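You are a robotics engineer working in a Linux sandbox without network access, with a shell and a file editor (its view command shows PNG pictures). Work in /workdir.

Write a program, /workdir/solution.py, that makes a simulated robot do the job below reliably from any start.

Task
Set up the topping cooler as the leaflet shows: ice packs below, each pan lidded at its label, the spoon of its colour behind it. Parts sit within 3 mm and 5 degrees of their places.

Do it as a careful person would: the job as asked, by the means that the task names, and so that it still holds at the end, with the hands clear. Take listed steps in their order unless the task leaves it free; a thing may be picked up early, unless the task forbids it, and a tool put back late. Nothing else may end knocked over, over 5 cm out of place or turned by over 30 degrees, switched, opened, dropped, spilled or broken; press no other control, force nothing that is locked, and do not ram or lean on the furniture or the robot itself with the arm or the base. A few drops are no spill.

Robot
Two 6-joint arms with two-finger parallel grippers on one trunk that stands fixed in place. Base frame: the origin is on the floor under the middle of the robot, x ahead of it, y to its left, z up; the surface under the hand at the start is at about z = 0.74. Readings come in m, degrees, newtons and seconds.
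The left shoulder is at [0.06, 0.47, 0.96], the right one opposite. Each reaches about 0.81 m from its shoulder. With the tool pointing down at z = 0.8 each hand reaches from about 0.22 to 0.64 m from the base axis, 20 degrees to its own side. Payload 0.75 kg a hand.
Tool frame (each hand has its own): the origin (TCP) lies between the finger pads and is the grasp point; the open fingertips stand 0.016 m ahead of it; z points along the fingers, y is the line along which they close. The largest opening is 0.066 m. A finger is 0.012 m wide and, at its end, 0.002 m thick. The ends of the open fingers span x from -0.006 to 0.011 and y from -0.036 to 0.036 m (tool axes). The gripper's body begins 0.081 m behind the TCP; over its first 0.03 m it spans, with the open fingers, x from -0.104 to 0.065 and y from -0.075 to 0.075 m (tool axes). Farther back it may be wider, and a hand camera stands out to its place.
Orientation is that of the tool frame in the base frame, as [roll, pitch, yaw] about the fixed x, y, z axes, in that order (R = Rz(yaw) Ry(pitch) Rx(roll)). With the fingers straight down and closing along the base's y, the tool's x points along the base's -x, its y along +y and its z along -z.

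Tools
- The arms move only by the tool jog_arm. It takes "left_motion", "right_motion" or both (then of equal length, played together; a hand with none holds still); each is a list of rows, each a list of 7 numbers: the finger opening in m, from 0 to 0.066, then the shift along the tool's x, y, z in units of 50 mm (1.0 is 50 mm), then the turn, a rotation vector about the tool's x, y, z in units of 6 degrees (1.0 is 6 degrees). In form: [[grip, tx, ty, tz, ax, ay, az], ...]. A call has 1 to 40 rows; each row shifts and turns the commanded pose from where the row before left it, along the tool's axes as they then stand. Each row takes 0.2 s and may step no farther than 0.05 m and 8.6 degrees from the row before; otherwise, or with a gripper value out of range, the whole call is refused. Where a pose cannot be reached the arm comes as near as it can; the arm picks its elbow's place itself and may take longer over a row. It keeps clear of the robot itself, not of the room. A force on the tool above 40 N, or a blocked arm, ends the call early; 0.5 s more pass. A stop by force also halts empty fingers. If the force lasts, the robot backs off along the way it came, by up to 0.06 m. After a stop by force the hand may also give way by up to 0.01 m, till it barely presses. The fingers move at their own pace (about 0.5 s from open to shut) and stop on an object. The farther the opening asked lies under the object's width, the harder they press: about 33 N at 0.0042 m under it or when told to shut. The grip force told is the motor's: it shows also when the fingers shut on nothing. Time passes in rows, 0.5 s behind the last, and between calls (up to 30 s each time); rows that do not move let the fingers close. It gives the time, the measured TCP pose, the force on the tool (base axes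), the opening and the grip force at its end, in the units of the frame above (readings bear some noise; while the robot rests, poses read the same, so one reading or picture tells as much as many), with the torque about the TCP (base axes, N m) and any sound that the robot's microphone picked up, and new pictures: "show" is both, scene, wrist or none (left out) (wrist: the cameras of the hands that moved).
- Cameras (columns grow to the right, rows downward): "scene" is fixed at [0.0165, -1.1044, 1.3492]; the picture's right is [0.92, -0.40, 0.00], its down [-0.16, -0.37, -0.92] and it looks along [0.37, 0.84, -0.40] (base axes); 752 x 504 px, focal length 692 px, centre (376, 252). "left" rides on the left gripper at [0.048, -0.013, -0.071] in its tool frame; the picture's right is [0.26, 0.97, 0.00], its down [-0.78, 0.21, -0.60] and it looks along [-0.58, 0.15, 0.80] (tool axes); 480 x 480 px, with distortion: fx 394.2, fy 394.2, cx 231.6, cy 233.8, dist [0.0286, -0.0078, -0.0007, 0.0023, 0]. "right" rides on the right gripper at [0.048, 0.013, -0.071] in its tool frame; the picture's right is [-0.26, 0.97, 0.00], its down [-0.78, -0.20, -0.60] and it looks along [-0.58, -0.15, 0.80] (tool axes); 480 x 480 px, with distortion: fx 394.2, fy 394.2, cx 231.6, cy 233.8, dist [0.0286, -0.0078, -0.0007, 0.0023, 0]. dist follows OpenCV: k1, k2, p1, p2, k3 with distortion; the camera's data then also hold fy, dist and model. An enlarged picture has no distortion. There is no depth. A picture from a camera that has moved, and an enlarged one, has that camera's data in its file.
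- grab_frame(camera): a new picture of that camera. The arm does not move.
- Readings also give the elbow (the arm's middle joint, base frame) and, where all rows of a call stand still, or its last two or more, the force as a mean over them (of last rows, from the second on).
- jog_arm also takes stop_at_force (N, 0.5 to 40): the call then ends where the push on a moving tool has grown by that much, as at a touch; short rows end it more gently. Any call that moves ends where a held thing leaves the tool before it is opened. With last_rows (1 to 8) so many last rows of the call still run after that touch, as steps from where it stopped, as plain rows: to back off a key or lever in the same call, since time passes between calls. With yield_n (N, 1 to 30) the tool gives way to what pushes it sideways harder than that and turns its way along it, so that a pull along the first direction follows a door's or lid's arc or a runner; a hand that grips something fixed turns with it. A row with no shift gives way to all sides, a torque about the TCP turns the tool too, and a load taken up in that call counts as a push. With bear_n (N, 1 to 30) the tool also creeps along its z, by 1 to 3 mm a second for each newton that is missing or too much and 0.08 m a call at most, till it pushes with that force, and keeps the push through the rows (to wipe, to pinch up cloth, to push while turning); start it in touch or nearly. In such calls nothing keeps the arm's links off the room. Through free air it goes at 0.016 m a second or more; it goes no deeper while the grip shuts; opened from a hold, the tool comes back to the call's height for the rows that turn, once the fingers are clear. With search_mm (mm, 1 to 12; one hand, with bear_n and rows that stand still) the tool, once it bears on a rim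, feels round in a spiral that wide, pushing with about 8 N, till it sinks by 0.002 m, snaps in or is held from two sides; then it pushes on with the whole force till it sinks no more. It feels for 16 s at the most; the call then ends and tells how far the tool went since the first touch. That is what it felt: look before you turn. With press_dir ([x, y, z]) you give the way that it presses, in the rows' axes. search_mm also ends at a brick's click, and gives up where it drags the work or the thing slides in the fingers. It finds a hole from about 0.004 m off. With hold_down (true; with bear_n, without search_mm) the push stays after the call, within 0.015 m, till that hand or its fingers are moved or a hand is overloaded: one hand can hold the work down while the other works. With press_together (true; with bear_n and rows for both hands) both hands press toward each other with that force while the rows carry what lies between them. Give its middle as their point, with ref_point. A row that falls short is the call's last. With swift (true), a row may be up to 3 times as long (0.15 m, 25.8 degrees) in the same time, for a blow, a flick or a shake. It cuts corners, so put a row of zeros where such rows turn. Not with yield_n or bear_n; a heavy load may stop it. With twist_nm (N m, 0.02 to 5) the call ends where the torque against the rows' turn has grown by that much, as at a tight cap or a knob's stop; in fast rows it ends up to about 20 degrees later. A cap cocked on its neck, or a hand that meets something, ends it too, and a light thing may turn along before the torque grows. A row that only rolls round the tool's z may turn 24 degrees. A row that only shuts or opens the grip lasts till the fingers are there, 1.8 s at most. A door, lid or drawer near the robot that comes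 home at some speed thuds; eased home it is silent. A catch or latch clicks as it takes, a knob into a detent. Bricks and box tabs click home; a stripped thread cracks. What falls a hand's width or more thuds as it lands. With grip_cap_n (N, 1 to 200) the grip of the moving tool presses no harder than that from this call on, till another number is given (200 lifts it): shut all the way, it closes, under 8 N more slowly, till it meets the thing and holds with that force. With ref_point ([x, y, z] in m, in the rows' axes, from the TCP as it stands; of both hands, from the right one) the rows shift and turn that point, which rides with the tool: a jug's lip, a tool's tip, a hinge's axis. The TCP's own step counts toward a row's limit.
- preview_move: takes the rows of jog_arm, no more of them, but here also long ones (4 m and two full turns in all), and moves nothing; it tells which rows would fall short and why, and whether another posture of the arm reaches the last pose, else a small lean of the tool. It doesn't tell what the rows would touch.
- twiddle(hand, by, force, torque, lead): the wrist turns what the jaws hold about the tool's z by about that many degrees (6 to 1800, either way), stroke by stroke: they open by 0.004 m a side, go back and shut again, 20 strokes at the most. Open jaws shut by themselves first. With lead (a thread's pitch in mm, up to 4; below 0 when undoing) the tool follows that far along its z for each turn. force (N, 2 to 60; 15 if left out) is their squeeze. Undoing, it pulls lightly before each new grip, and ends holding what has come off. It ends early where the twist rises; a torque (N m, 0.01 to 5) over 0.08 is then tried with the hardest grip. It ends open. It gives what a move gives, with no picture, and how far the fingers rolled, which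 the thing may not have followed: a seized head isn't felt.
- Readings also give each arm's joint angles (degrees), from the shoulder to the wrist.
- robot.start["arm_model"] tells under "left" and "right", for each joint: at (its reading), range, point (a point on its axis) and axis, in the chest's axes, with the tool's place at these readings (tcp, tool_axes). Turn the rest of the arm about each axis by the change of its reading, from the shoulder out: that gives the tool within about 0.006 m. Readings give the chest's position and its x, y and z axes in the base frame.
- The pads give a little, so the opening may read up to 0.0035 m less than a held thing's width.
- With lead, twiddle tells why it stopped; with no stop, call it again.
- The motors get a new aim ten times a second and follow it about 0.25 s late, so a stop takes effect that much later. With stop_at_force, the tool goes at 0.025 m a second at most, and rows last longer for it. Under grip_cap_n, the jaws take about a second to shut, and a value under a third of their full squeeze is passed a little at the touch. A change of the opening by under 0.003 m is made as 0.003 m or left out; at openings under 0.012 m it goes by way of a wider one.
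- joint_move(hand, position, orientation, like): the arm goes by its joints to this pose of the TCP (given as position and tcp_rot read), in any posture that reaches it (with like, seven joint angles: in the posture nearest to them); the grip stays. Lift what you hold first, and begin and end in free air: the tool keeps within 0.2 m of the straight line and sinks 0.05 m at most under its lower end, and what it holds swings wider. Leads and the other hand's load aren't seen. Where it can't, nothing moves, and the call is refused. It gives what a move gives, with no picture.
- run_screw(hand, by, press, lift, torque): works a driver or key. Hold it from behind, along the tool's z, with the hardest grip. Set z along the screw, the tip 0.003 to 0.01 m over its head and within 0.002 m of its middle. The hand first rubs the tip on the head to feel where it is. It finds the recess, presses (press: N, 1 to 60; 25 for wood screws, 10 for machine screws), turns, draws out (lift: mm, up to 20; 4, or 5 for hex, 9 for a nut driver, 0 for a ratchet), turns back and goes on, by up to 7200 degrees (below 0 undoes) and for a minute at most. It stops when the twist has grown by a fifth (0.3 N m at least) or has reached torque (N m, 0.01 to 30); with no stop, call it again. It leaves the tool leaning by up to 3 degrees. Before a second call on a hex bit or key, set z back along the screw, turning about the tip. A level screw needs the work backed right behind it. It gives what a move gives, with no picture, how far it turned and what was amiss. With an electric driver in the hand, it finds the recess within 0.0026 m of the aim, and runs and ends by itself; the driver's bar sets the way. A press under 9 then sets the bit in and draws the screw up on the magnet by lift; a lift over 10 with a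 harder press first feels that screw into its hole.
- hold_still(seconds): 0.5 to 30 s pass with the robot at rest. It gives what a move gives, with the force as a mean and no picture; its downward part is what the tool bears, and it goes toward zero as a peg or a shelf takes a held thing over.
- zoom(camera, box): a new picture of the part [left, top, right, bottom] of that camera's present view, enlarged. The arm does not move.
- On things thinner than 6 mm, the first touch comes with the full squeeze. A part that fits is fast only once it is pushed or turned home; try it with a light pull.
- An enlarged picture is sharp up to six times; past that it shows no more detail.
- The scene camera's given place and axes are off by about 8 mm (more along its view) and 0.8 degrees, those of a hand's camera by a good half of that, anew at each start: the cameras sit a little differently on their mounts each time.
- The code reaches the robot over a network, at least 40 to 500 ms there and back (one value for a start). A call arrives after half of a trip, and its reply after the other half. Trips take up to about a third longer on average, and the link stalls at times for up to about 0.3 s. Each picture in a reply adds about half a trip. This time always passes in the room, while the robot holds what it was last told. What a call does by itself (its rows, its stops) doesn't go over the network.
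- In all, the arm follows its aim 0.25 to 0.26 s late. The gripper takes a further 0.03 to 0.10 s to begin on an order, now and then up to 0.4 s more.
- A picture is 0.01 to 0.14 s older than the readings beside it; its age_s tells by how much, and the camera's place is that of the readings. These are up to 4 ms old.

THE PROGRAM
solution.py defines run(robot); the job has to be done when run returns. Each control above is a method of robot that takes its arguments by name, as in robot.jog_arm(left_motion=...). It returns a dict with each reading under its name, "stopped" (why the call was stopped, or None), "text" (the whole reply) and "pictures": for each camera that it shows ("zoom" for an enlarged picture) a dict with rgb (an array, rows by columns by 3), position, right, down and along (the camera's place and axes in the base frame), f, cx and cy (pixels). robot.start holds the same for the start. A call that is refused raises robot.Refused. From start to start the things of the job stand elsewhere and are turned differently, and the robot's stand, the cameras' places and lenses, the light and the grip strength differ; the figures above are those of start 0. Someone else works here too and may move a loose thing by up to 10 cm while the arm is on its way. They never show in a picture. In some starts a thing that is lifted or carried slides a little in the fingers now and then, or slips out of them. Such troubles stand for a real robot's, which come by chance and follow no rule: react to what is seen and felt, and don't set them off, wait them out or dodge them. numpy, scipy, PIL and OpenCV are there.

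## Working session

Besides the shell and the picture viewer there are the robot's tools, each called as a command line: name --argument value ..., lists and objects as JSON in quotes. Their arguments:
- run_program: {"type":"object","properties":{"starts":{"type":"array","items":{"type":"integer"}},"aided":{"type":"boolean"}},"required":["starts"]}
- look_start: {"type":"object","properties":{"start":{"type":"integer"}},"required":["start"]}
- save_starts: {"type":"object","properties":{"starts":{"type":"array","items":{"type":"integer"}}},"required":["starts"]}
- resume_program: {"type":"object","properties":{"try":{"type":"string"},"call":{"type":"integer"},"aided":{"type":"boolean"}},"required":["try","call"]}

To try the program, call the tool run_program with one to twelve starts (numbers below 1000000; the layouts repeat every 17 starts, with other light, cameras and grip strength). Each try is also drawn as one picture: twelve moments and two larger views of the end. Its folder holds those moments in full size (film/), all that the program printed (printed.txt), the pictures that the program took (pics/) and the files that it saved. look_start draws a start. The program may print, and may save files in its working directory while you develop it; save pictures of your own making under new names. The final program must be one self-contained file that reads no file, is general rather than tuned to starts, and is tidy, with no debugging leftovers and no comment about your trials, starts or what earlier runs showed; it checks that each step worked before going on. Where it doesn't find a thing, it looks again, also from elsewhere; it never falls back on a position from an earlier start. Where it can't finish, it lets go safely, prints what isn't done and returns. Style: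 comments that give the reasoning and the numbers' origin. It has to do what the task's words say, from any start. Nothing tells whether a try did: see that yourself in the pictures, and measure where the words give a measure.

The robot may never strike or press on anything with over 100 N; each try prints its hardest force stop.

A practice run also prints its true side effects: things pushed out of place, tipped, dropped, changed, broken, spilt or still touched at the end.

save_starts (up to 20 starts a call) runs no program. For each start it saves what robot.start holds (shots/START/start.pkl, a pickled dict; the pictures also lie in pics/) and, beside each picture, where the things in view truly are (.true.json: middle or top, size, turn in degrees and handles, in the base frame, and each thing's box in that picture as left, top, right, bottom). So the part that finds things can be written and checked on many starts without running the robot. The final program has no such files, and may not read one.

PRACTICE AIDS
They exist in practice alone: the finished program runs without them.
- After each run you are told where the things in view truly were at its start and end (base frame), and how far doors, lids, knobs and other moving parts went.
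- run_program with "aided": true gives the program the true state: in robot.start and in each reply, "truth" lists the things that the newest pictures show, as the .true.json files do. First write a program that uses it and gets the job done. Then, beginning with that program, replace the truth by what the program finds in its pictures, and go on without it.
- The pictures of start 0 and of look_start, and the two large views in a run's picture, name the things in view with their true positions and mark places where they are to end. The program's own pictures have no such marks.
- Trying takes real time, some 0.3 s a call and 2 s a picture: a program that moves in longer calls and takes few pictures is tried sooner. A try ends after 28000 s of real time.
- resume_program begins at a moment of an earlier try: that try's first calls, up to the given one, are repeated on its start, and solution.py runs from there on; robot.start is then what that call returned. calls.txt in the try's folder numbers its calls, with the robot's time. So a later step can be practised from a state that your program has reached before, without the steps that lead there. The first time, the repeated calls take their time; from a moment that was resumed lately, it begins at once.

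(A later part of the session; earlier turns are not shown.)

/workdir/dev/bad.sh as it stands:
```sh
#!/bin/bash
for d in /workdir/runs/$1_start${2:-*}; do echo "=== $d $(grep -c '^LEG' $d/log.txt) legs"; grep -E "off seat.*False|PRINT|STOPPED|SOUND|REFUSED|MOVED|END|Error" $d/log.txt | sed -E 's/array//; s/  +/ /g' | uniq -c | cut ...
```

run_program --starts '[0,1,2,3,4,7]' --aided true

```text
start 0: the program ran to its end; ended at 1451 s after 934 calls; force stops 0; side effects: none; picture: runs/023_start0/film.png
truly, at the start (base frame, m): ice pack middle [0.413, 0.289, 0.75], turned -115.0 degrees; ice pack middle [0.524, 0.303, 0.75], turned -101.0 degrees; pan frame middle [0.727, 0.374, 0.746], turned -99.0 degrees; strawberry pan middle [0.412, -0.36, 0.77], turned -116.0 degrees; topping lid middle [0.616, -0.142, 0.753], turned -77.0 degrees; red topping spoon middle [0.543, 0.416, 0.81], turned -86.0 degrees; blueberry pan middle [0.478, -0.114, 0.77], turned -81.0 degrees; topping lid middle [0.631, -0.239, 0.753], turned -89.0 degrees; blue topping spoon middle [0.588, 0.419, 0.81], turned -86.0 degrees; chocolate chip pan middle [0.408, -0.22, 0.77], turned -97.0 degrees; topping lid middle [0.576, -0.335, 0.753], turned -87.0 degrees; brown topping spoon middle [0.498, 0.413, 0.81], turned -86.0 degrees; spoon drying stand middle [0.539, 0.416, 0.765], turned -86.0 degrees; topping cooler middle [0.544, 0.07, 0.776], turned -90.0 degrees
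truly, at the end (base frame, m): pan frame middle [0.489, 0.072, 0.804], turned -87.0 degrees; strawberry pan middle [0.485, 0.152, 0.806], turned -87.0 degrees; topping lid middle [0.489, 0.074, 0.843], turned -87.0 degrees; red topping spoon middle [0.577, 0.158, 0.821], turned -87.0 degrees; blueberry pan middle [0.489, 0.073, 0.806], turned -87.0 degrees; topping lid middle [0.485, 0.152, 0.843], turned 93.0 degrees; blue topping spoon middle [0.581, 0.079, 0.821], turned -87.0 degrees; chocolate chip pan middle [0.495, -0.007, 0.806], turned -87.0 degrees; topping lid middle [0.495, -0.006, 0.843], turned -87.0 degrees; brown topping spoon middle [0.585, -0.002, 0.821], turned -87.0 degrees; spoon drying stand middle [0.536, 0.416, 0.765], turned -86.0 degrees
the frame was missed by the fingers; trying again
something is in the way of the right hand; trying again

start 1: the program ran to its end; ended at 1391 s after 927 calls; force stops 0; side effects: none; picture: runs/023_start1/film.png
truly, at the start (base frame, m): ice pack middle [0.362, 0.096, 0.75], turned 37.0 degrees; ice pack middle [0.483, 0.197, 0.75], turned -103.0 degrees; pan frame middle [0.763, 0.309, 0.746], turned 44.0 degrees; strawberry pan middle [0.473, -0.423, 0.77], turned -73.0 degrees; topping lid middle [0.633, -0.228, 0.753], turned -88.0 degrees; red topping spoon middle [0.458, 0.324, 0.81], turned -104.0 degrees; blueberry pan middle [0.5, -0.212, 0.77], turned -92.0 degrees; topping lid middle [0.641, -0.336, 0.753], turned -92.0 degrees; blue topping spoon middle [0.501, 0.313, 0.81], turned -104.0 degrees; chocolate chip pan middle [0.477, -0.319, 0.77], turned -89.0 degrees; topping lid middle [0.751, -0.422, 0.753], turned -89.0 degrees; brown topping spoon middle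 [0.414, 0.335, 0.81], turned -104.0 degrees; topping cooler middle [0.544, -0.03, 0.776], turned -90.0 degrees; spoon drying stand middle [0.453, 0.325, 0.765], turned -104.0 degrees
truly, at the end (base frame, m): pan frame middle [0.529, -0.031, 0.804], turned -91.0 degrees; strawberry pan middle [0.531, 0.049, 0.806], turned 90.0 degrees; topping lid middle [0.529, -0.11, 0.843], turned -91.0 degrees; red topping spoon middle [0.621, 0.049, 0.821], turned -90.0 degrees; blueberry pan middle [0.529, -0.031, 0.806], turned -91.0 degrees; topping lid middle [0.529, -0.031, 0.843], turned -91.0 degrees; blue topping spoon middle [0.621, -0.031, 0.821], turned -88.0 degrees; chocolate chip pan middle [0.53, -0.109, 0.806], turned -91.0 degrees; topping lid middle [0.532, 0.049, 0.843], turned -90.0 degrees; brown topping spoon middle [0.621, -0.11, 0.821], turned -90.0 degrees; spoon drying stand middle [0.451, 0.326, 0.765], turned -105.0 degrees
the cooler is not where it was; trying again
the cooler is not where it was; trying again
the cooler is not where it was; trying again

start 2: the program ran to its end; ended at 966 s after 671 calls; force stops 0; side effects: none; picture: runs/023_start2/film.png
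truly, at the start (base frame, m): ice pack middle [0.425, 0.281, 0.75], turned -107.0 degrees; ice pack middle [0.537, 0.322, 0.75], turned -119.0 degrees; pan frame middle [0.772, 0.393, 0.746], turned -6.0 degrees; strawberry pan middle [0.51, -0.355, 0.77], turned -89.0 degrees; topping lid middle [0.582, -0.131, 0.753], turned -116.0 degrees; red topping spoon middle [0.413, 0.44, 0.81], turned -86.0 degrees; blueberry pan middle [0.379, -0.051, 0.77], turned -88.0 degrees; topping lid middle [0.716, -0.238, 0.753], turned -88.0 degrees; blue topping spoon middle [0.458, 0.443, 0.81], turned -86.0 degrees; chocolate chip pan middle [0.406, -0.177, 0.77], turned -117.0 degrees; topping lid middle [0.652, -0.35, 0.753], turned -118.0 degrees; brown topping spoon middle [0.368, 0.436, 0.81], turned -86.0 degrees; topping cooler middle [0.544, 0.07, 0.776], turned -90.0 degrees; spoon drying stand middle [0.409, 0.439, 0.765], turned -86.0 degrees
truly, at the end (base frame, m): pan frame middle [0.513, 0.083, 0.804], turned -93.0 degrees; strawberry pan middle [0.517, 0.162, 0.806], turned -93.0 degrees; topping lid middle [0.508, 0.003, 0.843], turned -93.0 degrees; red topping spoon middle [0.609, 0.157, 0.821], turned -93.0 degrees; blueberry pan middle [0.513, 0.083, 0.806], turned -93.0 degrees; topping lid middle [0.518, 0.161, 0.843], turned 87.0 degrees; blue topping spoon middle [0.605, 0.077, 0.821], turned -93.0 degrees; chocolate chip pan middle [0.509, 0.004, 0.806], turned -93.0 degrees; topping lid middle [0.514, 0.083, 0.843], turned -93.0 degrees; brown topping spoon middle [0.6, -0.002, 0.821], turned -95.0 degrees; spoon drying stand middle [0.408, 0.44, 0.765], turned -86.0 degrees
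the frame has slipped out of the fingers; trying again

start 3: the program ran to its end; ended at 1279 s after 829 calls; force stops 0; side effects: none; picture: runs/023_start3/film.png
truly, at the start (base frame, m): ice pack middle [0.485, 0.28, 0.75], turned -107.0 degrees; ice pack middle [0.606, 0.285, 0.75], turned -109.0 degrees; pan frame middle [0.778, 0.402, 0.746], turned 83.0 degrees; strawberry pan middle [0.487, -0.325, 0.77], turned -109.0 degrees; topping lid middle [0.665, -0.133, 0.753], turned -77.0 degrees; red topping spoon middle [0.509, 0.443, 0.81], turned -124.0 degrees; blueberry pan middle [0.528, -0.13, 0.77], turned -84.0 degrees; topping lid middle [0.69, -0.227, 0.753], turned -90.0 degrees; blue topping spoon middle [0.546, 0.418, 0.81], turned -124.0 degrees; chocolate chip pan middle [0.555, -0.227, 0.77], turned -96.0 degrees; topping lid middle [0.764, -0.345, 0.753], turned -95.0 degrees; brown topping spoon middle [0.472, 0.469, 0.81], turned -124.0 degrees; topping cooler middle [0.594, 0.07, 0.776], turned -90.0 degrees
truly, at the end (base frame, m): pan frame middle [0.544, 0.06, 0.804], turned 95.0 degrees; strawberry pan middle [0.537, 0.138, 0.806], turned -85.0 degrees; topping lid middle [0.551, -0.019, 0.843], turned -85.0 degrees; red topping spoon middle [0.509, 0.443, 0.81], turned -124.0 degrees; blueberry pan middle [0.544, 0.059, 0.806], turned 95.0 degrees; topping lid middle [0.544, 0.059, 0.843], turned -85.0 degrees; blue topping spoon middle [0.546, 0.418, 0.81], turned -124.0 degrees; chocolate chip pan middle [0.55, -0.02, 0.806], turned -85.0 degrees; topping lid middle [0.537, 0.138, 0.843], turned 95.0 degrees; brown topping spoon middle [0.642, -0.015, 0.821], turned -84.0 degrees; spoon drying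 stand middle [0.505, 0.445, 0.765], turned -124.0 degrees
the brown spoon is not where it was; trying again
Not finished: the brown spoon cannot be found

start 4: the program ran to its end; ended at 1043 s after 689 calls; force stops 0; side effects: none; picture: runs/023_start4/film.png
truly, at the start (base frame, m): ice pack middle [0.35, 0.244, 0.75], turned -14.0 degrees; ice pack middle [0.54, 0.345, 0.75], turned -68.0 degrees; pan frame middle [0.717, 0.484, 0.746], turned 98.0 degrees; strawberry pan middle [0.471, -0.262, 0.77], turned -87.0 degrees; topping lid middle [0.64, -0.085, 0.753], turned -90.0 degrees; red topping spoon middle [0.429, 0.478, 0.81], turned -103.0 degrees; blueberry pan middle [0.376, -0.073, 0.77], turned -112.0 degrees; topping lid middle [0.64, -0.176, 0.753], turned -87.0 degrees; blue topping spoon middle [0.473, 0.467, 0.81], turned -103.0 degrees; chocolate chip pan middle [0.512, -0.144, 0.77], turned -92.0 degrees; topping lid middle [0.7, -0.295, 0.753], turned -56.0 degrees; brown topping spoon middle [0.385, 0.488, 0.81], turned -103.0 degrees; topping cooler middle [0.544, 0.12, 0.776], turned -90.0 degrees; spoon drying stand middle [0.425, 0.479, 0.765], turned -103.0 degrees
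truly, at the end (base frame, m): pan frame middle [0.529, 0.12, 0.804], turned 90.0 degrees; strawberry pan middle [0.53, 0.199, 0.806], turned -90.0 degrees; topping lid middle [0.529, 0.04, 0.843], turned -90.0 degrees; red topping spoon middle [0.622, 0.198, 0.821], turned -90.0 degrees; blueberry pan middle [0.529, 0.12, 0.806], turned -90.0 degrees; topping lid middle [0.529, 0.12, 0.843], turned -90.0 degrees; blue topping spoon middle [0.622, 0.121, 0.821], turned -89.0 degrees; chocolate chip pan middle [0.529, 0.04, 0.806], turned -90.0 degrees; topping lid middle [0.53, 0.199, 0.843], turned 90.0 degrees; brown topping spoon middle [0.622, 0.041, 0.821], turned -90.0 degrees; spoon drying stand middle [0.421, 0.478, 0.765], turned -104.0 degrees

start 7: the program ran to its end; ended at 1511 s after 1049 calls; force stops 0; side effects: none; picture: runs/023_start7/film.png
truly, at the start (base frame, m): ice pack middle [0.52, 0.226, 0.75], turned 73.0 degrees; ice pack middle [0.608, 0.205, 0.75], turned -90.0 degrees; pan frame middle [0.745, 0.352, 0.746], turned -75.0 degrees; strawberry pan middle [0.412, -0.347, 0.77], turned -117.0 degrees; topping lid middle [0.622, -0.215, 0.753], turned -93.0 degrees; red topping spoon middle [0.557, 0.372, 0.81], turned -79.0 degrees; blueberry pan middle [0.478, -0.223, 0.77], turned -80.0 degrees; topping lid middle [0.692, -0.344, 0.753], turned -89.0 degrees; blue topping spoon middle [0.601, 0.38, 0.81], turned -79.0 degrees; chocolate chip pan middle [0.552, -0.368, 0.77], turned -84.0 degrees; topping lid middle [0.577, -0.474, 0.753], turned -73.0 degrees; brown topping spoon middle [0.512, 0.364, 0.81], turned -79.0 degrees; topping cooler middle [0.594, -0.03, 0.776], turned -90.0 degrees
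truly, at the end (base frame, m): pan frame middle [0.541, -0.037, 0.804], turned -91.0 degrees; strawberry pan middle [0.543, 0.044, 0.806], turned 89.0 degrees; topping lid middle [0.542, -0.035, 0.843], turned -91.0 degrees; red topping spoon middle [0.635, 0.042, 0.821], turned -90.0 degrees; blueberry pan middle [0.541, -0.036, 0.806], turned -91.0 degrees; topping lid middle [0.543, 0.044, 0.843], turned -91.0 degrees; blue topping spoon middle [0.634, -0.038, 0.821], turned -91.0 degrees; chocolate chip pan middle [0.541, -0.114, 0.806], turned 89.0 degrees; topping lid middle [0.541, -0.114, 0.843], turned 89.0 degrees; brown topping spoon middle [0.633, -0.117, 0.821], turned -91.0 degrees
the ice pack has slipped out of the fingers; trying again
the lid has slipped out of the fingers; trying again
```

```bash
cd /workdir; dev/bad.sh 023 '*' 200 30; grep -h "LEG drag" runs/023_*/log.txt | sed -E 's/q=\[[^]]*\]//; s/  +/ /g' | cut -c1-200
```

```text
=== /workdir/runs/023_start0 30 legs
  1 MOVED 60 topping cooler [0.544 0.07 0.776] [0.514 0.079 0.776] -89.0 0
  1 MOVED 61 topping cooler [0.514 0.079 0.776] [0.51 0.079 0.776] -89.0 0
  1 MOVED 202 ice pack [0.488 0.135 0.764] [0.492 0.018 0.762] 93.0 0
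  1 MOVED 202 ice pack [0.492 0.018 0.762] [0.488 0.135 0.762] -87.0 0
  1 MOVED 203 ice pack [0.488 0.135 0.762] [0.492 0.018 0.762] 93.0 0
  1 MOVED 203 ice pack [0.492 0.018 0.762] [0.488 0.135 0.762] -87.0 0
  1 MOVED 204 ice pack [0.488 0.135 0.762] [0.492 0.018 0.762] 93.0 0
  1 MOVED 204 ice pack [0.492 0.018 0.762] [0.488 0.135 0.762] -87.0 0
  1 MOVED 205 ice pack [0.488 0.135 0.762] [0.492 0.018 0.762] 93.0 0
  1 MOVED 205 ice pack [0.492 0.018 0.762] [0.488 0.135 0.762] -87.0 0
  1 MOVED 206 ice pack [0.488 0.135 0.762] [0.492 0.018 0.762] 93.0 0
  1 MOVED 206 ice pack [0.492 0.018 0.762] [0.488 0.135 0.762] -87.0 0
  1 MOVED 207 ice pack [0.488 0.135 0.762] [0.492 0.018 0.762] 93.0 0
  1 MOVED 207 ice pack [0.492 0.018 0.762] [0.488 0.135 0.762] -87.0 0
  1 MOVED 208 ice pack [0.488 0.135 0.762] [0.492 0.018 0.762] 93.0 0
  1 MOVED 208 ice pack [0.492 0.018 0.762] [0.488 0.135 0.762] -87.0 0
  1 MOVED 208 pan frame [0.727 0.374 0.746] [0.746 0.449 0.746] -100.0 0
  1 MOVED 209 ice pack [0.488 0.135 0.762] [0.492 0.018 0.762] 93.0 0
  1 MOVED 209 ice pack [0.492 0.018 0.762] [0.488 0.135 0.762] -87.0 0
  1 MOVED 210 ice pack [0.488 0.135 0.762] [0.492 0.018 0.762] 93.0 0
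  1 MOVED 210 ice pack [0.492 0.018 0.762] [0.488 0.135 0.762] -87.0 0
  1 MOVED 211 ice pack [0.488 0.135 0.762] [0.492 0.018 0.762] 93.0 0
  1 MOVED 211 ice pack [0.492 0.018 0.762] [0.488 0.135 0.762] -87.0 0
  1 MOVED 212 ice pack [0.488 0.135 0.762] [0.492 0.018 0.762] 93.0 0
  1 MOVED 212 ice pack [0.492 0.018 0.762] [0.488 0.135 0.762] -87.0 0
  1 MOVED 213 ice pack [0.488 0.135 0.762] [0.492 0.018 0.762] 93.0 0
  1 MOVED 213 ice pack [0.492 0.018 0.762] [0.488 0.135 0.762] -87.0 0
  1 MOVED 214 ice pack [0.488 0.135 0.762] [0.492 0.018 0.762] 93.0 0
  1 MOVED 214 ice pack [0.492 0.018 0.762] [0.488 0.135 0.762] -87.0 0
  1 MOVED 215 ice pack [0.488 0.135 0.762] [0.492 0.018 0.762] 93.0 0
=== /workdir/runs/023_start1 23 legs
  1 MOVED 92 ice pack [ 0.529 -0.09 0.767] [ 0.53 -0.09 0.762] 89.0 0
  1  off seat ice pack False 2.3 0.8 [ 0.3 -1.9 -1.3] TRUE (([ 1., -2., 0.]), 89.0, 0)
  1 PRINT the cooler is not where it was; trying again
  1  off seat ice pack False 2.7 0.8 [ 1.2 -2. -1.3] TRUE (([ 1., -2., 0.]), 89.0, 0)
  1 PRINT the cooler is not where it was; trying again
  1  off seat ice pack False 2.6 0.8 [ 0.2 -2.1 -1.5] TRUE (([ 1., -2., 0.]), 89.0, 0)
  1 PRINT the cooler is not where it was; trying again
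  1  off seat ice pack False 2.7 0.8 [ 0.3 -2.2 -1.5] TRUE (([ 1., -2., 0.]), 89.0, 0)
  1 MOVED 264 ice pack [0.528 0.028 0.762] [ 0.529 -0.089 0.762] 90.0 0
  1 MOVED 264 ice pack [ 0.529 -0.089 0.762] [0.528 0.028 0.762] 90.0 0
  1 MOVED 265 ice pack [0.528 0.028 0.762] [ 0.529 -0.089 0.762] 90.0 0
  1 MOVED 265 ice pack [ 0.529 -0.089 0.762] [0.528 0.028 0.762] 90.0 0
  1 MOVED 266 ice pack [0.528 0.028 0.762] [ 0.529 -0.089 0.762] 90.0 0
  1 MOVED 266 ice pack [ 0.529 -0.089 0.762] [0.528 0.028 0.762] 90.0 0
  1 MOVED 267 ice pack [0.528 0.028 0.762] [ 0.529 -0.089 0.762] 90.0 0
  1 MOVED 267 ice pack [ 0.529 -0.089 0.762] [0.528 0.028 0.762] 90.0 0
  1 MOVED 268 ice pack [0.528 0.028 0.762] [ 0.529 -0.089 0.762] 90.0 0
  1 MOVED 268 ice pack [ 0.529 -0.089 0.762] [0.528 0.028 0.762] 90.0 0
  1 MOVED 269 ice pack [0.528 0.028 0.762] [ 0.529 -0.089 0.762] 90.0 0
  1 MOVED 269 ice pack [ 0.529 -0.089 0.762] [0.528 0.028 0.762] 90.0 0
  1 MOVED 270 ice pack [0.528 0.028 0.762] [ 0.529 -0.089 0.762] 90.0 0
  1 MOVED 270 ice pack [ 0.529 -0.089 0.762] [0.528 0.028 0.762] 90.0 0
  1 MOVED 271 ice pack [0.528 0.028 0.762] [ 0.529 -0.089 0.762] 90.0 0
  1 MOVED 271 ice pack [ 0.529 -0.089 0.762] [0.528 0.028 0.762] 90.0 0
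  1 MOVED 272 ice pack [0.528 0.028 0.762] [ 0.529 -0.089 0.762] 90.0 0
  1 MOVED 272 ice pack [ 0.529 -0.089 0.762] [0.528 0.028 0.762] 90.0 0
  1 MOVED 273 ice pack [0.528 0.028 0.762] [ 0.529 -0.089 0.762] 90.0 0
  1 MOVED 273 ice pack [ 0.529 -0.089 0.762] [0.528 0.028 0.762] 90.0 0
  1 MOVED 274 ice pack [0.528 0.028 0.762] [ 0.529 -0.089 0.762] 90.0 0
  1 MOVED 274 ice pack [ 0.529 -0.089 0.762] [0.528 0.028 0.762] 90.0 0
=== /workdir/runs/023_start2 23 legs
  1 MOVED 59 topping cooler [0.544 0.07 0.776] [0.532 0.079 0.776] -92.0 0
  1 MOVED 164 ice pack [0.509 0.025 0.767] [0.509 0.026 0.762] -93.0 0
  1 MOVED 195 ice pack [0.516 0.141 0.764] [0.509 0.026 0.762] -93.0 0
  1 MOVED 195 ice pack [0.509 0.026 0.762] [0.517 0.141 0.762] -93.0 0
  1 MOVED 196 ice pack [0.517 0.141 0.762] [0.509 0.026 0.762] -93.0 0
  1 MOVED 196 ice pack [0.509 0.026 0.762] [0.517 0.141 0.762] -93.0 0
  1 MOVED 197 ice pack [0.517 0.141 0.762] [0.509 0.026 0.762] -93.0 0
  1 MOVED 197 ice pack [0.509 0.026 0.762] [0.517 0.141 0.762] -93.0 0
  1 MOVED 198 ice pack [0.517 0.141 0.762] [0.509 0.026 0.762] -93.0 0
  1 MOVED 198 ice pack [0.509 0.026 0.762] [0.517 0.141 0.762] -93.0 0
  1 MOVED 199 ice pack [0.517 0.141 0.762] [0.509 0.026 0.762] -93.0 0
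  1 MOVED 199 ice pack [0.509 0.026 0.762] [0.517 0.141 0.762] -93.0 0
  1 MOVED 200 ice pack [0.517 0.141 0.762] [0.509 0.026 0.762] -93.0 0
  1 MOVED 200 ice pack [0.509 0.026 0.762] [0.517 0.141 0.762] -93.0 0
  1 MOVED 201 ice pack [0.517 0.141 0.762] [0.509 0.026 0.762] -93.0 0
  1 MOVED 201 ice pack [0.509 0.026 0.762] [0.517 0.141 0.762] -93.0 0
  1 MOVED 202 ice pack [0.517 0.141 0.762] [0.509 0.026 0.762] -93.0 0
  1 MOVED 202 ice pack [0.509 0.026 0.762] [0.517 0.141 0.762] -93.0 0
  1 MOVED 203 ice pack [0.517 0.141 0.762] [0.509 0.026 0.762] -93.0 0
  1 MOVED 203 ice pack [0.509 0.026 0.762] [0.517 0.141 0.762] -93.0 0
  1 MOVED 204 ice pack [0.517 0.141 0.762] [0.509 0.026 0.762] -93.0 0
  1 MOVED 204 ice pack [0.509 0.026 0.762] [0.517 0.141 0.762] -93.0 0
  1 MOVED 205 ice pack [0.517 0.141 0.762] [0.509 0.026 0.762] -93.0 0
  1 MOVED 205 ice pack [0.509 0.026 0.762] [0.517 0.141 0.762] -93.0 0
  1 MOVED 206 ice pack [0.517 0.141 0.762] [0.509 0.026 0.762] -93.0 0
  1 MOVED 206 ice pack [0.509 0.026 0.762] [0.517 0.141 0.762] -93.0 0
  1 MOVED 207 ice pack [0.517 0.141 0.762] [0.509 0.026 0.762] -93.0 0
  1 MOVED 207 ice pack [0.509 0.026 0.762] [0.517 0.141 0.762] -93.0 0
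  1 MOVED 208 ice pack [0.517 0.141 0.762] [0.509 0.026 0.762] -93.0 0
  1 MOVED 208 ice pack [0.509 0.026 0.762] [0.517 0.141 0.762] -93.0 0
=== /workdir/runs/023_start3 26 legs
  1 MOVED 60 topping cooler [0.594 0.07 0.776] [0.57 0.072 0.776] -88.0 0
  1 MOVED 88 topping cooler [0.564 0.069 0.776] [0.559 0.062 0.776] -86.0 0
  1 MOVED 172 ice pack [0.548 0.003 0.767] [0.548 0.003 0.762] -85.0 0
  1 MOVED 210 ice pack [0.538 0.116 0.764] [0.548 0.003 0.762] -85.0 0
  1 MOVED 210 ice pack [0.548 0.003 0.762] [0.539 0.116 0.762] -85.0 0
  1 MOVED 211 ice pack [0.539 0.116 0.762] [0.548 0.003 0.762] -85.0 0
  1 MOVED 211 ice pack [0.548 0.003 0.762] [0.539 0.116 0.762] -85.0 0
  1 MOVED 212 ice pack [0.539 0.116 0.762] [0.548 0.003 0.762] -85.0 0
  1 MOVED 212 ice pack [0.548 0.003 0.762] [0.539 0.116 0.762] -85.0 0
  1 MOVED 213 ice pack [0.539 0.116 0.762] [0.548 0.003 0.762] -85.0 0
  1 MOVED 213 ice pack [0.548 0.003 0.762] [0.539 0.116 0.762] -85.0 0
  1 MOVED 214 ice pack [0.539 0.116 0.762] [0.548 0.003 0.762] -85.0 0
  1 MOVED 214 ice pack [0.548 0.003 0.762] [0.539 0.116 0.762] -85.0 0
  1 MOVED 215 ice pack [0.539 0.116 0.762] [0.548 0.003 0.762] -85.0 0
  1 MOVED 215 ice pack [0.548 0.003 0.762] [0.539 0.116 0.762] -85.0 0
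  1 MOVED 216 ice pack [0.539 0.116 0.762] [0.548 0.003 0.762] -85.0 0
  1 MOVED 216 ice pack [0.548 0.003 0.762] [0.539 0.116 0.762] -85.0 0
  1 MOVED 217 ice pack [0.539 0.116 0.762] [0.548 0.003 0.762] -85.0 0
  1 MOVED 217 ice pack [0.548 0.003 0.762] [0.539 0.116 0.762] -85.0 0
  1 MOVED 218 ice pack [0.539 0.116 0.762] [0.548 0.003 0.762] -85.0 0
  1 MOVED 218 ice pack [0.548 0.003 0.762] [0.539 0.116 0.762] -85.0 0
  1 MOVED 219 ice pack [0.539 0.116 0.762] [0.548 0.003 0.762] -85.0 0
  1 MOVED 219 ice pack [0.548 0.003 0.762] [0.539 0.116 0.762] -85.0 0
  1 MOVED 220 ice pack [0.539 0.116 0.762] [0.548 0.003 0.762] -85.0 0
  1 MOVED 220 ice pack [0.548 0.003 0.762] [0.539 0.116 0.762] -85.0 0
  1 MOVED 221 ice pack [0.539 0.116 0.762] [0.548 0.003 0.762] -85.0 0
  1 MOVED 221 ice pack [0.548 0.003 0.762] [0.539 0.116 0.762] -85.0 0
  1 MOVED 222 ice pack [0.539 0.116 0.762] [0.548 0.003 0.762] -85.0 0
  1 MOVED 222 ice pack [0.548 0.003 0.762] [0.539 0.116 0.762] -85.0 0
  1 MOVED 223 ice pack [0.539 0.116 0.762] [0.548 0.003 0.762] -85.0 0
=== /workdir/runs/023_start4 16 legs
  1 MOVED 114 ice pack [0.529 0.178 0.763] [0.529 0.062 0.762] 90.0 0
  1 MOVED 114 ice pack [0.529 0.062 0.762] [0.529 0.178 0.762] -90.0 0
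  1 MOVED 115 ice pack [0.529 0.178 0.762] [0.529 0.062 0.762] 90.0 0
  1 MOVED 115 ice pack [0.529 0.062 0.762] [0.529 0.178 0.762] -90.0 0
  1 MOVED 116 ice pack [0.529 0.178 0.762] [0.529 0.062 0.762] 90.0 0
  1 MOVED 116 ice pack [0.529 0.062 0.762] [0.529 0.178 0.762] -90.0 0
  1 MOVED 117 ice pack [0.529 0.178 0.762] [0.529 0.062 0.762] 90.0 0
  1 MOVED 117 ice pack [0.529 0.062 0.762] [0.529 0.178 0.762] -90.0 0
  1 MOVED 118 ice pack [0.529 0.178 0.762] [0.529 0.062 0.762] 90.0 0
  1 MOVED 118 ice pack [0.529 0.062 0.762] [0.529 0.178 0.762] -90.0 0
  1 MOVED 119 ice pack [0.529 0.178 0.762] [0.529 0.062 0.762] 90.0 0
  1 MOVED 119 ice pack [0.529 0.062 0.762] [0.529 0.178 0.762] -90.0 0
  1 MOVED 120 ice pack [0.529 0.178 0.762] [0.529 0.062 0.762] 90.0 0
  1 MOVED 120 ice pack [0.529 0.062 0.762] [0.529 0.178 0.762] -90.0 0
  1 MOVED 121 ice pack [0.529 0.178 0.762] [0.529 0.062 0.762] 90.0 0
  1 MOVED 121 ice pack [0.529 0.062 0.762] [0.529 0.178 0.762] -90.0 0
  1 MOVED 122 ice pack [0.529 0.178 0.762] [0.529 0.062 0.762] 90.0 0
  1 MOVED 122 ice pack [0.529 0.062 0.762] [0.529 0.178 0.762] -90.0 0
  1 MOVED 123 ice pack [0.529 0.178 0.762] [0.529 0.062 0.762] 90.0 0
  1 MOVED 123 ice pack [0.529 0.062 0.762] [0.529 0.178 0.762] -90.0 0
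  1 MOVED 124 ice pack [0.529 0.178 0.762] [0.529 0.062 0.762] 90.0 0
  1 MOVED 124 ice pack [0.529 0.062 0.762] [0.529 0.178 0.762] -90.0 0
  1 MOVED 125 ice pack [0.529 0.178 0.762] [0.529 0.062 0.762] 90.0 0
  1 MOVED 125 ice pack [0.529 0.062 0.762] [0.529 0.178 0.762] -90.0 0
  1 MOVED 126 ice pack [0.529 0.178 0.762] [0.529 0.062 0.762] 90.0 0
  1 MOVED 126 ice pack [0.529 0.062 0.762] [0.529 0.178 0.762] -90.0 0
  1 MOVED 127 ice pack [0.529 0.178 0.762] [0.529 0.062 0.762] 90.0 0
  1 MOVED 127 ice pack [0.529 0.062 0.762] [0.529 0.178 0.762] -90.0 0
  1 MOVED 128 ice pack [0.529 0.178 0.762] [0.529 0.062 0.762] 90.0 0
  1 MOVED 128 ice pack [0.529 0.062 0.762] [0.529 0.178 0.762] -90.0 0
=== /workdir/runs/023_start7 30 legs
  1 MOVED 89 topping cooler [ 0.594 -0.03 0.776] [ 0.568 -0.037 0.776] -88.0 0
  1 STOPPED 201 time_s: 348.6
  1 PRINT the ice pack has slipped out of the fingers; trying again
  1 MOVED 274 ice pack [0.542 0.024 0.768] [ 0.54 -0.093 0.762] -91.0 0
  1 MOVED 274 ice pack [ 0.54 -0.093 0.762] [0.542 0.023 0.762] -91.0 0
  1 MOVED 275 ice pack [0.542 0.023 0.762] [ 0.54 -0.093 0.762] -91.0 0
  1 MOVED 275 ice pack [ 0.54 -0.093 0.762] [0.542 0.023 0.762] -91.0 0
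  1 MOVED 276 ice pack [0.542 0.023 0.762] [ 0.54 -0.093 0.762] -91.0 0
  1 MOVED 276 ice pack [ 0.54 -0.093 0.762] [0.542 0.023 0.762] -91.0 0
  1 MOVED 277 ice pack [0.542 0.023 0.762] [ 0.54 -0.093 0.762] -91.0 0
  1 MOVED 277 ice pack [ 0.54 -0.093 0.762] [0.542 0.023 0.762] -91.0 0
  1 MOVED 278 ice pack [0.542 0.023 0.762] [ 0.54 -0.093 0.762] -91.0 0
  1 MOVED 278 ice pack [ 0.54 -0.093 0.762] [0.542 0.023 0.762] -91.0 0
  1 MOVED 279 ice pack [0.542 0.023 0.762] [ 0.54 -0.093 0.762] -91.0 0
  1 MOVED 279 ice pack [ 0.54 -0.093 0.762] [0.542 0.023 0.762] -91.0 0
  1 MOVED 280 ice pack [0.542 0.023 0.762] [ 0.54 -0.093 0.762] -91.0 0
  1 MOVED 280 ice pack [ 0.54 -0.093 0.762] [0.542 0.023 0.762] -91.0 0
  1 MOVED 281 ice pack [0.542 0.023 0.762] [ 0.54 -0.093 0.762] -91.0 0
  1 MOVED 281 ice pack [ 0.54 -0.093 0.762] [0.542 0.023 0.762] -91.0 0
  1 MOVED 282 ice pack [0.542 0.023 0.762] [ 0.54 -0.093 0.762] -91.0 0
  1 MOVED 282 ice pack [ 0.54 -0.093 0.762] [0.542 0.023 0.762] -91.0 0
  1 MOVED 283 ice pack [0.542 0.023 0.762] [ 0.54 -0.093 0.762] -91.0 0
  1 MOVED 283 ice pack [ 0.54 -0.093 0.762] [0.542 0.023 0.762] -91.0 0
  1 MOVED 284 ice pack [0.542 0.023 0.762] [ 0.54 -0.093 0.762] -91.0 0
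  1 MOVED 284 ice pack [ 0.54 -0.093 0.762] [0.542 0.023 0.762] -91.0 0
  1 MOVED 285 ice pack [0.542 0.023 0.762] [ 0.54 -0.093 0.762] -91.0 0
  1 MOVED 285 ice pack [ 0.54 -0.093 0.762] [0.542 0.023 0.762] -91.0 0
  1 MOVED 286 ice pack [0.542 0.023 0.762] [ 0.54 -0.093 0.762] -91.0 0
  1 MOVED 286 ice pack [ 0.54 -0.093 0.762] [0.542 0.023 0.762] -91.0 0
  1 MOVED 287 ice pack [0.542 0.023 0.762] [ 0.54 -0.093 0.762] -91.0 0
LEG drag 49 [0.547 0.078 0.742] [-0.043 0. 0. ] left c=0.3 tilt=10F {'name': 'topping cooler', 'centre': [0.544, 0.07, 0.776], 'size': [0.262, 0.18, 0.072], 'yaw': -90.0, 'tilt': 0, 'foot_top_z': [0.7
LEG dragged 71 [0.511 0.086 0.742] 2.2211864053078503 [([0.509, 0.079, 0.776], -89.0, 0), ([0.821, -0.028, 0.873], -89.0, 0)]
LEG drag 71 [0.511 0.086 0.742] [-0.008 -0.008 -0. ] left c=0.3 tilt=10F {'name': 'topping cooler', 'centre': [0.509, 0.079, 0.776], 'size': [0.262, 0.18, 0.072], 'yaw': -89.0, 'tilt': 0, 'foot_top_z'
LEG dragged 92 [0.508 0.085 0.742] 3.2168591722493787 [([0.505, 0.078, 0.776], -88.0, 0), ([0.821, -0.028, 0.873], -89.0, 0)]
LEG drag 92 [0.508 0.085 0.742] [-0.004 -0.007 -0. ] left c=0.3 tilt=10F {'name': 'topping cooler', 'centre': [0.505, 0.078, 0.776], 'size': [0.262, 0.18, 0.072], 'yaw': -88.0, 'tilt': 0, 'foot_top_z'
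LEG dragged 113 [0.507 0.084 0.742] 3.454331211771004 [([0.504, 0.077, 0.776], -87.0, 0), ([0.821, -0.028, 0.873], -89.0, 0)]
LEG drag 113 [0.507 0.084 0.742] [-0.003 -0.006 -0. ] left c=0.3 tilt=10F {'name': 'topping cooler', 'centre': [0.504, 0.077, 0.776], 'size': [0.262, 0.18, 0.072], 'yaw': -87.0, 'tilt': 0, 'foot_top_z
LEG dragged 136 [0.506 0.083 0.742] 3.884655423115669 [([0.504, 0.076, 0.776], -87.0, 0), ([0.821, -0.028, 0.873], -89.0, 0)]
LEG drag 49 [0.543 0.068 0.741] [-0.01 0.017 0. ] left c=0.3 tilt=10F {'name': 'topping cooler', 'centre': [0.544, 0.07, 0.776], 'size': [0.262, 0.18, 0.072], 'yaw': -90.0, 'tilt': 0, 'foot_top_z': [0
LEG dragged 70 [0.53 0.078 0.741] -2.45715937784037 [([0.53, 0.08, 0.776], -92.0, 0), ([0.831, 0.03, 0.873], -90.0, 0)]
LEG drag 70 [0.53 0.078 0.741] [0.004 0.007 0. ] left c=0.3 tilt=10F {'name': 'topping cooler', 'centre': [0.53, 0.08, 0.776], 'size': [0.262, 0.18, 0.072], 'yaw': -92.0, 'tilt': 0, 'foot_top_z': [0.7
LEG dragged 92 [0.528 0.079 0.741] -3.17956162399192 [([0.529, 0.081, 0.776], -93.0, 0), ([0.831, 0.03, 0.873], -90.0, 0)]
LEG drag 92 [0.528 0.079 0.741] [0.005 0.006 0. ] left c=0.3 tilt=10F {'name': 'topping cooler', 'centre': [0.529, 0.081, 0.776], 'size': [0.262, 0.18, 0.072], 'yaw': -93.0, 'tilt': 0, 'foot_top_z': [
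LEG dragged 114 [0.527 0.08 0.741] -3.579120870880405 [([0.528, 0.082, 0.776], -93.0, 0), ([0.831, 0.03, 0.873], -90.0, 0)]
LEG drag 114 [0.527 0.08 0.741] [0.006 0.005 0. ] left c=0.3 tilt=10F {'name': 'topping cooler', 'centre': [0.528, 0.082, 0.776], 'size': [0.262, 0.18, 0.072], 'yaw': -93.0, 'tilt': 0, 'foot_top_z': [
LEG dragged 135 [0.527 0.08 0.741] -3.605124174629439 [([0.527, 0.082, 0.776], -93.0, 0), ([0.831, 0.03, 0.873], -90.0, 0)]
LEG drag 49 [0.598 0.064 0.741] [-0.04 -0.015 0. ] left c=0.3 tilt=20F {'name': 'topping cooler', 'centre': [0.594, 0.07, 0.776], 'size': [0.262, 0.18, 0.072], 'yaw': -90.0, 'tilt': 0, 'foot_top_z': [
LEG dragged 71 [0.569 0.066 0.741] 1.9030619848347772 [([0.565, 0.071, 0.776], -88.0, 0), ([0.869, -0.008, 0.873], -87.0, 0)]
LEG drag 71 [0.569 0.066 0.741] [-0.012 -0.016 -0. ] left c=0.3 tilt=20F {'name': 'topping cooler', 'centre': [0.565, 0.071, 0.776], 'size': [0.262, 0.18, 0.072], 'yaw': -88.0, 'tilt': 0, 'foot_top_z'
LEG dragged 94 [0.562 0.056 0.741] 3.8163613094524678 [([0.558, 0.061, 0.776], -86.0, 0), ([0.869, -0.008, 0.873], -87.0, 0)]
LEG drag 94 [0.562 0.056 0.741] [-0.005 -0.006 -0. ] left c=0.3 tilt=20F {'name': 'topping cooler', 'centre': [0.558, 0.061, 0.776], 'size': [0.262, 0.18, 0.072], 'yaw': -86.0, 'tilt': 0, 'foot_top_z'
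LEG dragged 116 [0.561 0.056 0.741] 4.010480573315463 [([0.557, 0.061, 0.776], -85.0, 0), ([0.869, -0.008, 0.873], -87.0, 0)]
LEG drag 116 [0.561 0.056 0.741] [-0.004 -0.006 0. ] left c=0.3 tilt=20F {'name': 'topping cooler', 'centre': [0.557, 0.061, 0.776], 'size': [0.262, 0.18, 0.072], 'yaw': -85.0, 'tilt': 0, 'foot_top_z'
LEG dragged 138 [0.561 0.054 0.741] 4.274112679369395 [([0.557, 0.06, 0.776], -85.0, 0), ([0.869, -0.008, 0.873], -87.0, 0)]
LEG drag 67 [ 0.595 -0.024 0.741] [-0.043 0. 0. ] right c=0.5 tilt=30F {'name': 'topping cooler', 'centre': [0.594, -0.03, 0.776], 'size': [0.262, 0.18, 0.072], 'yaw': -90.0, 'tilt': 0, 'foot_top_z': 
LEG dragged 100 [ 0.559 -0.033 0.743] 0.633001128354615 [([0.559, -0.037, 0.776], -90.0, 0), ([0.87, -0.085, 0.873], -88.0, 0)]
LEG drag 100 [ 0.559 -0.033 0.743] [-0.006 0.009 -0.002] right c=0.3 tilt=20F {'name': 'topping cooler', 'centre': [0.559, -0.037, 0.776], 'size': [0.262, 0.18, 0.072], 'yaw': -90.0, 'tilt': 0, 'foot_
LEG dragged 121 [ 0.56 -0.029 0.741] 0.04933022721382089 [([0.558, -0.036, 0.776], -91.0, 0), ([0.87, -0.085, 0.873], -88.0, 0)]
LEG drag 121 [ 0.56 -0.029 0.741] [-0.008 0.006 -0. ] right c=0.3 tilt=20F {'name': 'topping cooler', 'centre': [0.558, -0.036, 0.776], 'size': [0.262, 0.18, 0.072], 'yaw': -91.0, 'tilt': 0, 'foot_top
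LEG dragged 146 [ 0.558 -0.03 0.741] -0.23291935282158638 [([0.556, -0.036, 0.776], -91.0, 0), ([0.87, -0.085, 0.873], -88.0, 0)]
LEG drag 146 [ 0.558 -0.03 0.741] [-0.006 0.006 -0. ] right c=0.3 tilt=20F {'name': 'topping cooler', 'centre': [0.556, -0.036, 0.776], 'size': [0.262, 0.18, 0.072], 'yaw': -91.0, 'tilt': 0, 'foot_top
LEG dragged 167 [ 0.557 -0.03 0.741] -0.17589429721727498 [([0.556, -0.036, 0.776], -91.0, 0), ([0.87, -0.085, 0.873], -88.0, 0)]
```

View /workdir/runs/023_start0/film.png

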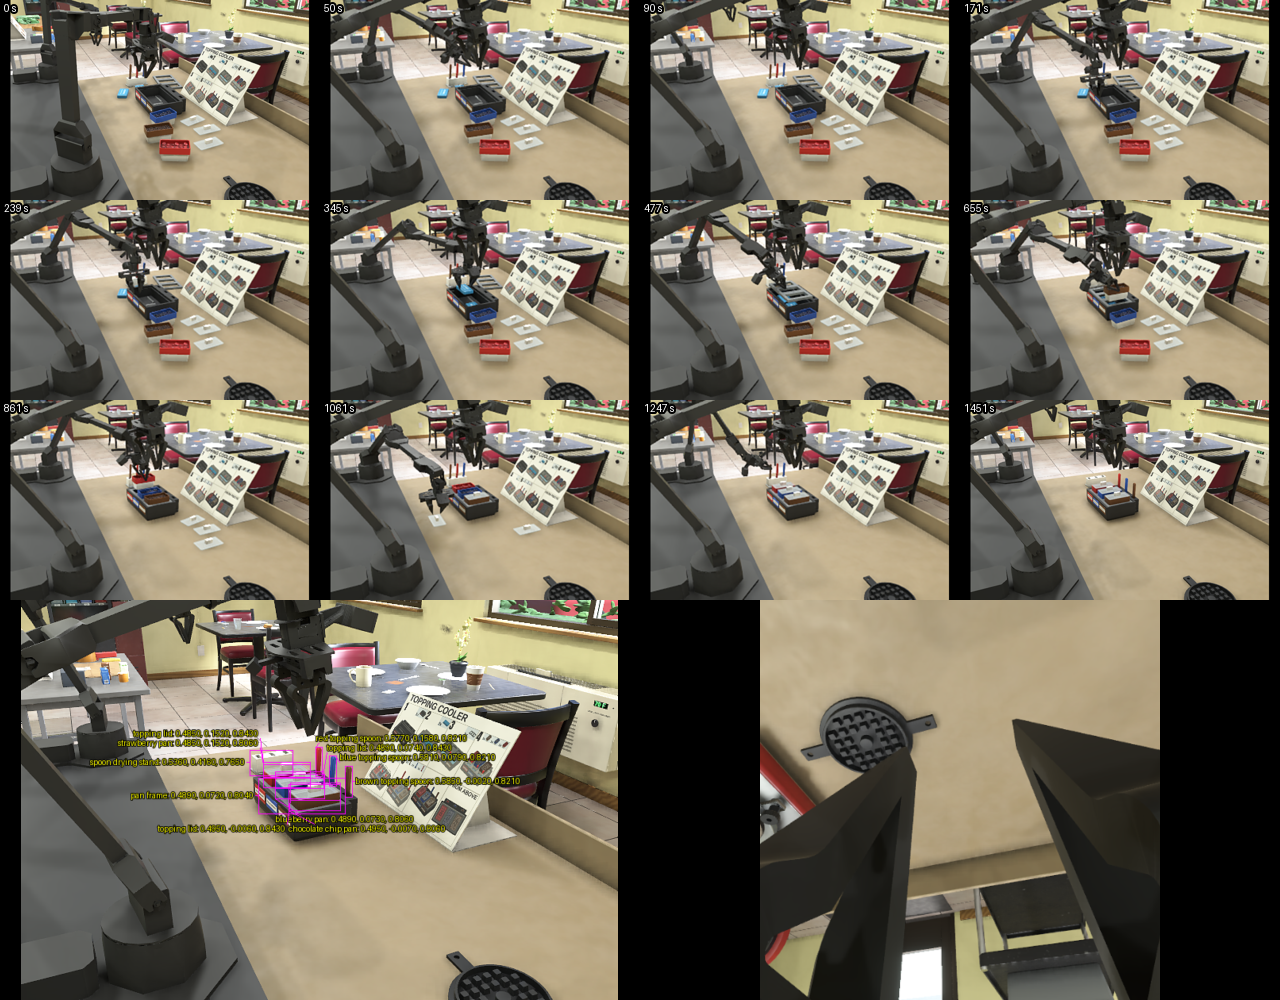

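```bash
cd /workdir && ls && ls src dev && wc -l src/* dev/*.py && cat build.sh
```

```text
build.sh
dev
pics
runs
shots
solution.py
src
src_013
src_022
start0
dev:
bad.sh
base.py
cal.pkl
e1.py
e10.py
e11.py
e2.py
e3.py
e4.py
e5.py
e6.py
e7.py
e8.py
e9.py
err5.pkl
hooks.py
lib.py
m0.png
m1.png
m12.png
m2.png
m3.png
models.py
mont.py
o.pkl
o1.txt
o2.txt
plot.py
sum.sh
t1.py
t10.py
t11.py
t12.py
t13.py
t14.py
t15.py
t16.py
t17.py
t18.py
t19.py
t2.py
t20.py
t21.py
t22.py
t23.py
t24.py
t25.py
t26.py
t27.py
t3.py
t4.py
t5.py
t6.py
t7.py
t8.py
t9.py
vis.py

src:
p1_geometry.py
p2_shapes.py
p3_belief.py
p4_vision.py
p5_arm.py
p6_world.py
p7_search.py
p8_plan.py
p9a_hands.py
p9b_job.py
   139 src/p1_geometry.py
   223 src/p2_shapes.py
    79 src/p3_belief.py
   169 src/p4_vision.py
   218 src/p5_arm.py
   366 src/p6_world.py
   218 src/p7_search.py
   212 src/p8_plan.py
   232 src/p9a_hands.py
   234 src/p9b_job.py
    90 dev/base.py
    27 dev/e1.py
     5 dev/e10.py
    18 dev/e11.py
    20 dev/e2.py
    21 dev/e3.py
    28 dev/e4.py
    18 dev/e5.py
    14 dev/e6.py
    38 dev/e7.py
     0 dev/e8.py
    38 dev/e9.py
   161 dev/hooks.py
   106 dev/lib.py
    69 dev/models.py
    12 dev/mont.py
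    13 dev/plot.py
     8 dev/t1.py
    18 dev/t10.py
    24 dev/t11.py
    60 dev/t12.py
    25 dev/t13.py
    27 dev/t14.py
    15 dev/t15.py
    12 dev/t16.py
    13 dev/t17.py
    44 dev/t18.py
    18 dev/t19.py
    14 dev/t2.py
    15 dev/t20.py
    17 dev/t21.py
    22 dev/t22.py
     7 dev/t23.py
    55 dev/t24.py
    10 dev/t25.py
     3 dev/t26.py
    14 dev/t27.py
    24 dev/t3.py
    21 dev/t4.py
    52 dev/t5.py
    45 dev/t6.py
    10 dev/t7.py
    11 dev/t8.py
    15 dev/t9.py
   158 dev/vis.py
  3525 total
#!/bin/bash
cd /workdir; if [ -n "$1" ]; then cat src/p[1-9]*.py dev/hooks.py dev/$1.py > solution.py; else cat src/p[1-9]*.py > solution.py; fi
```

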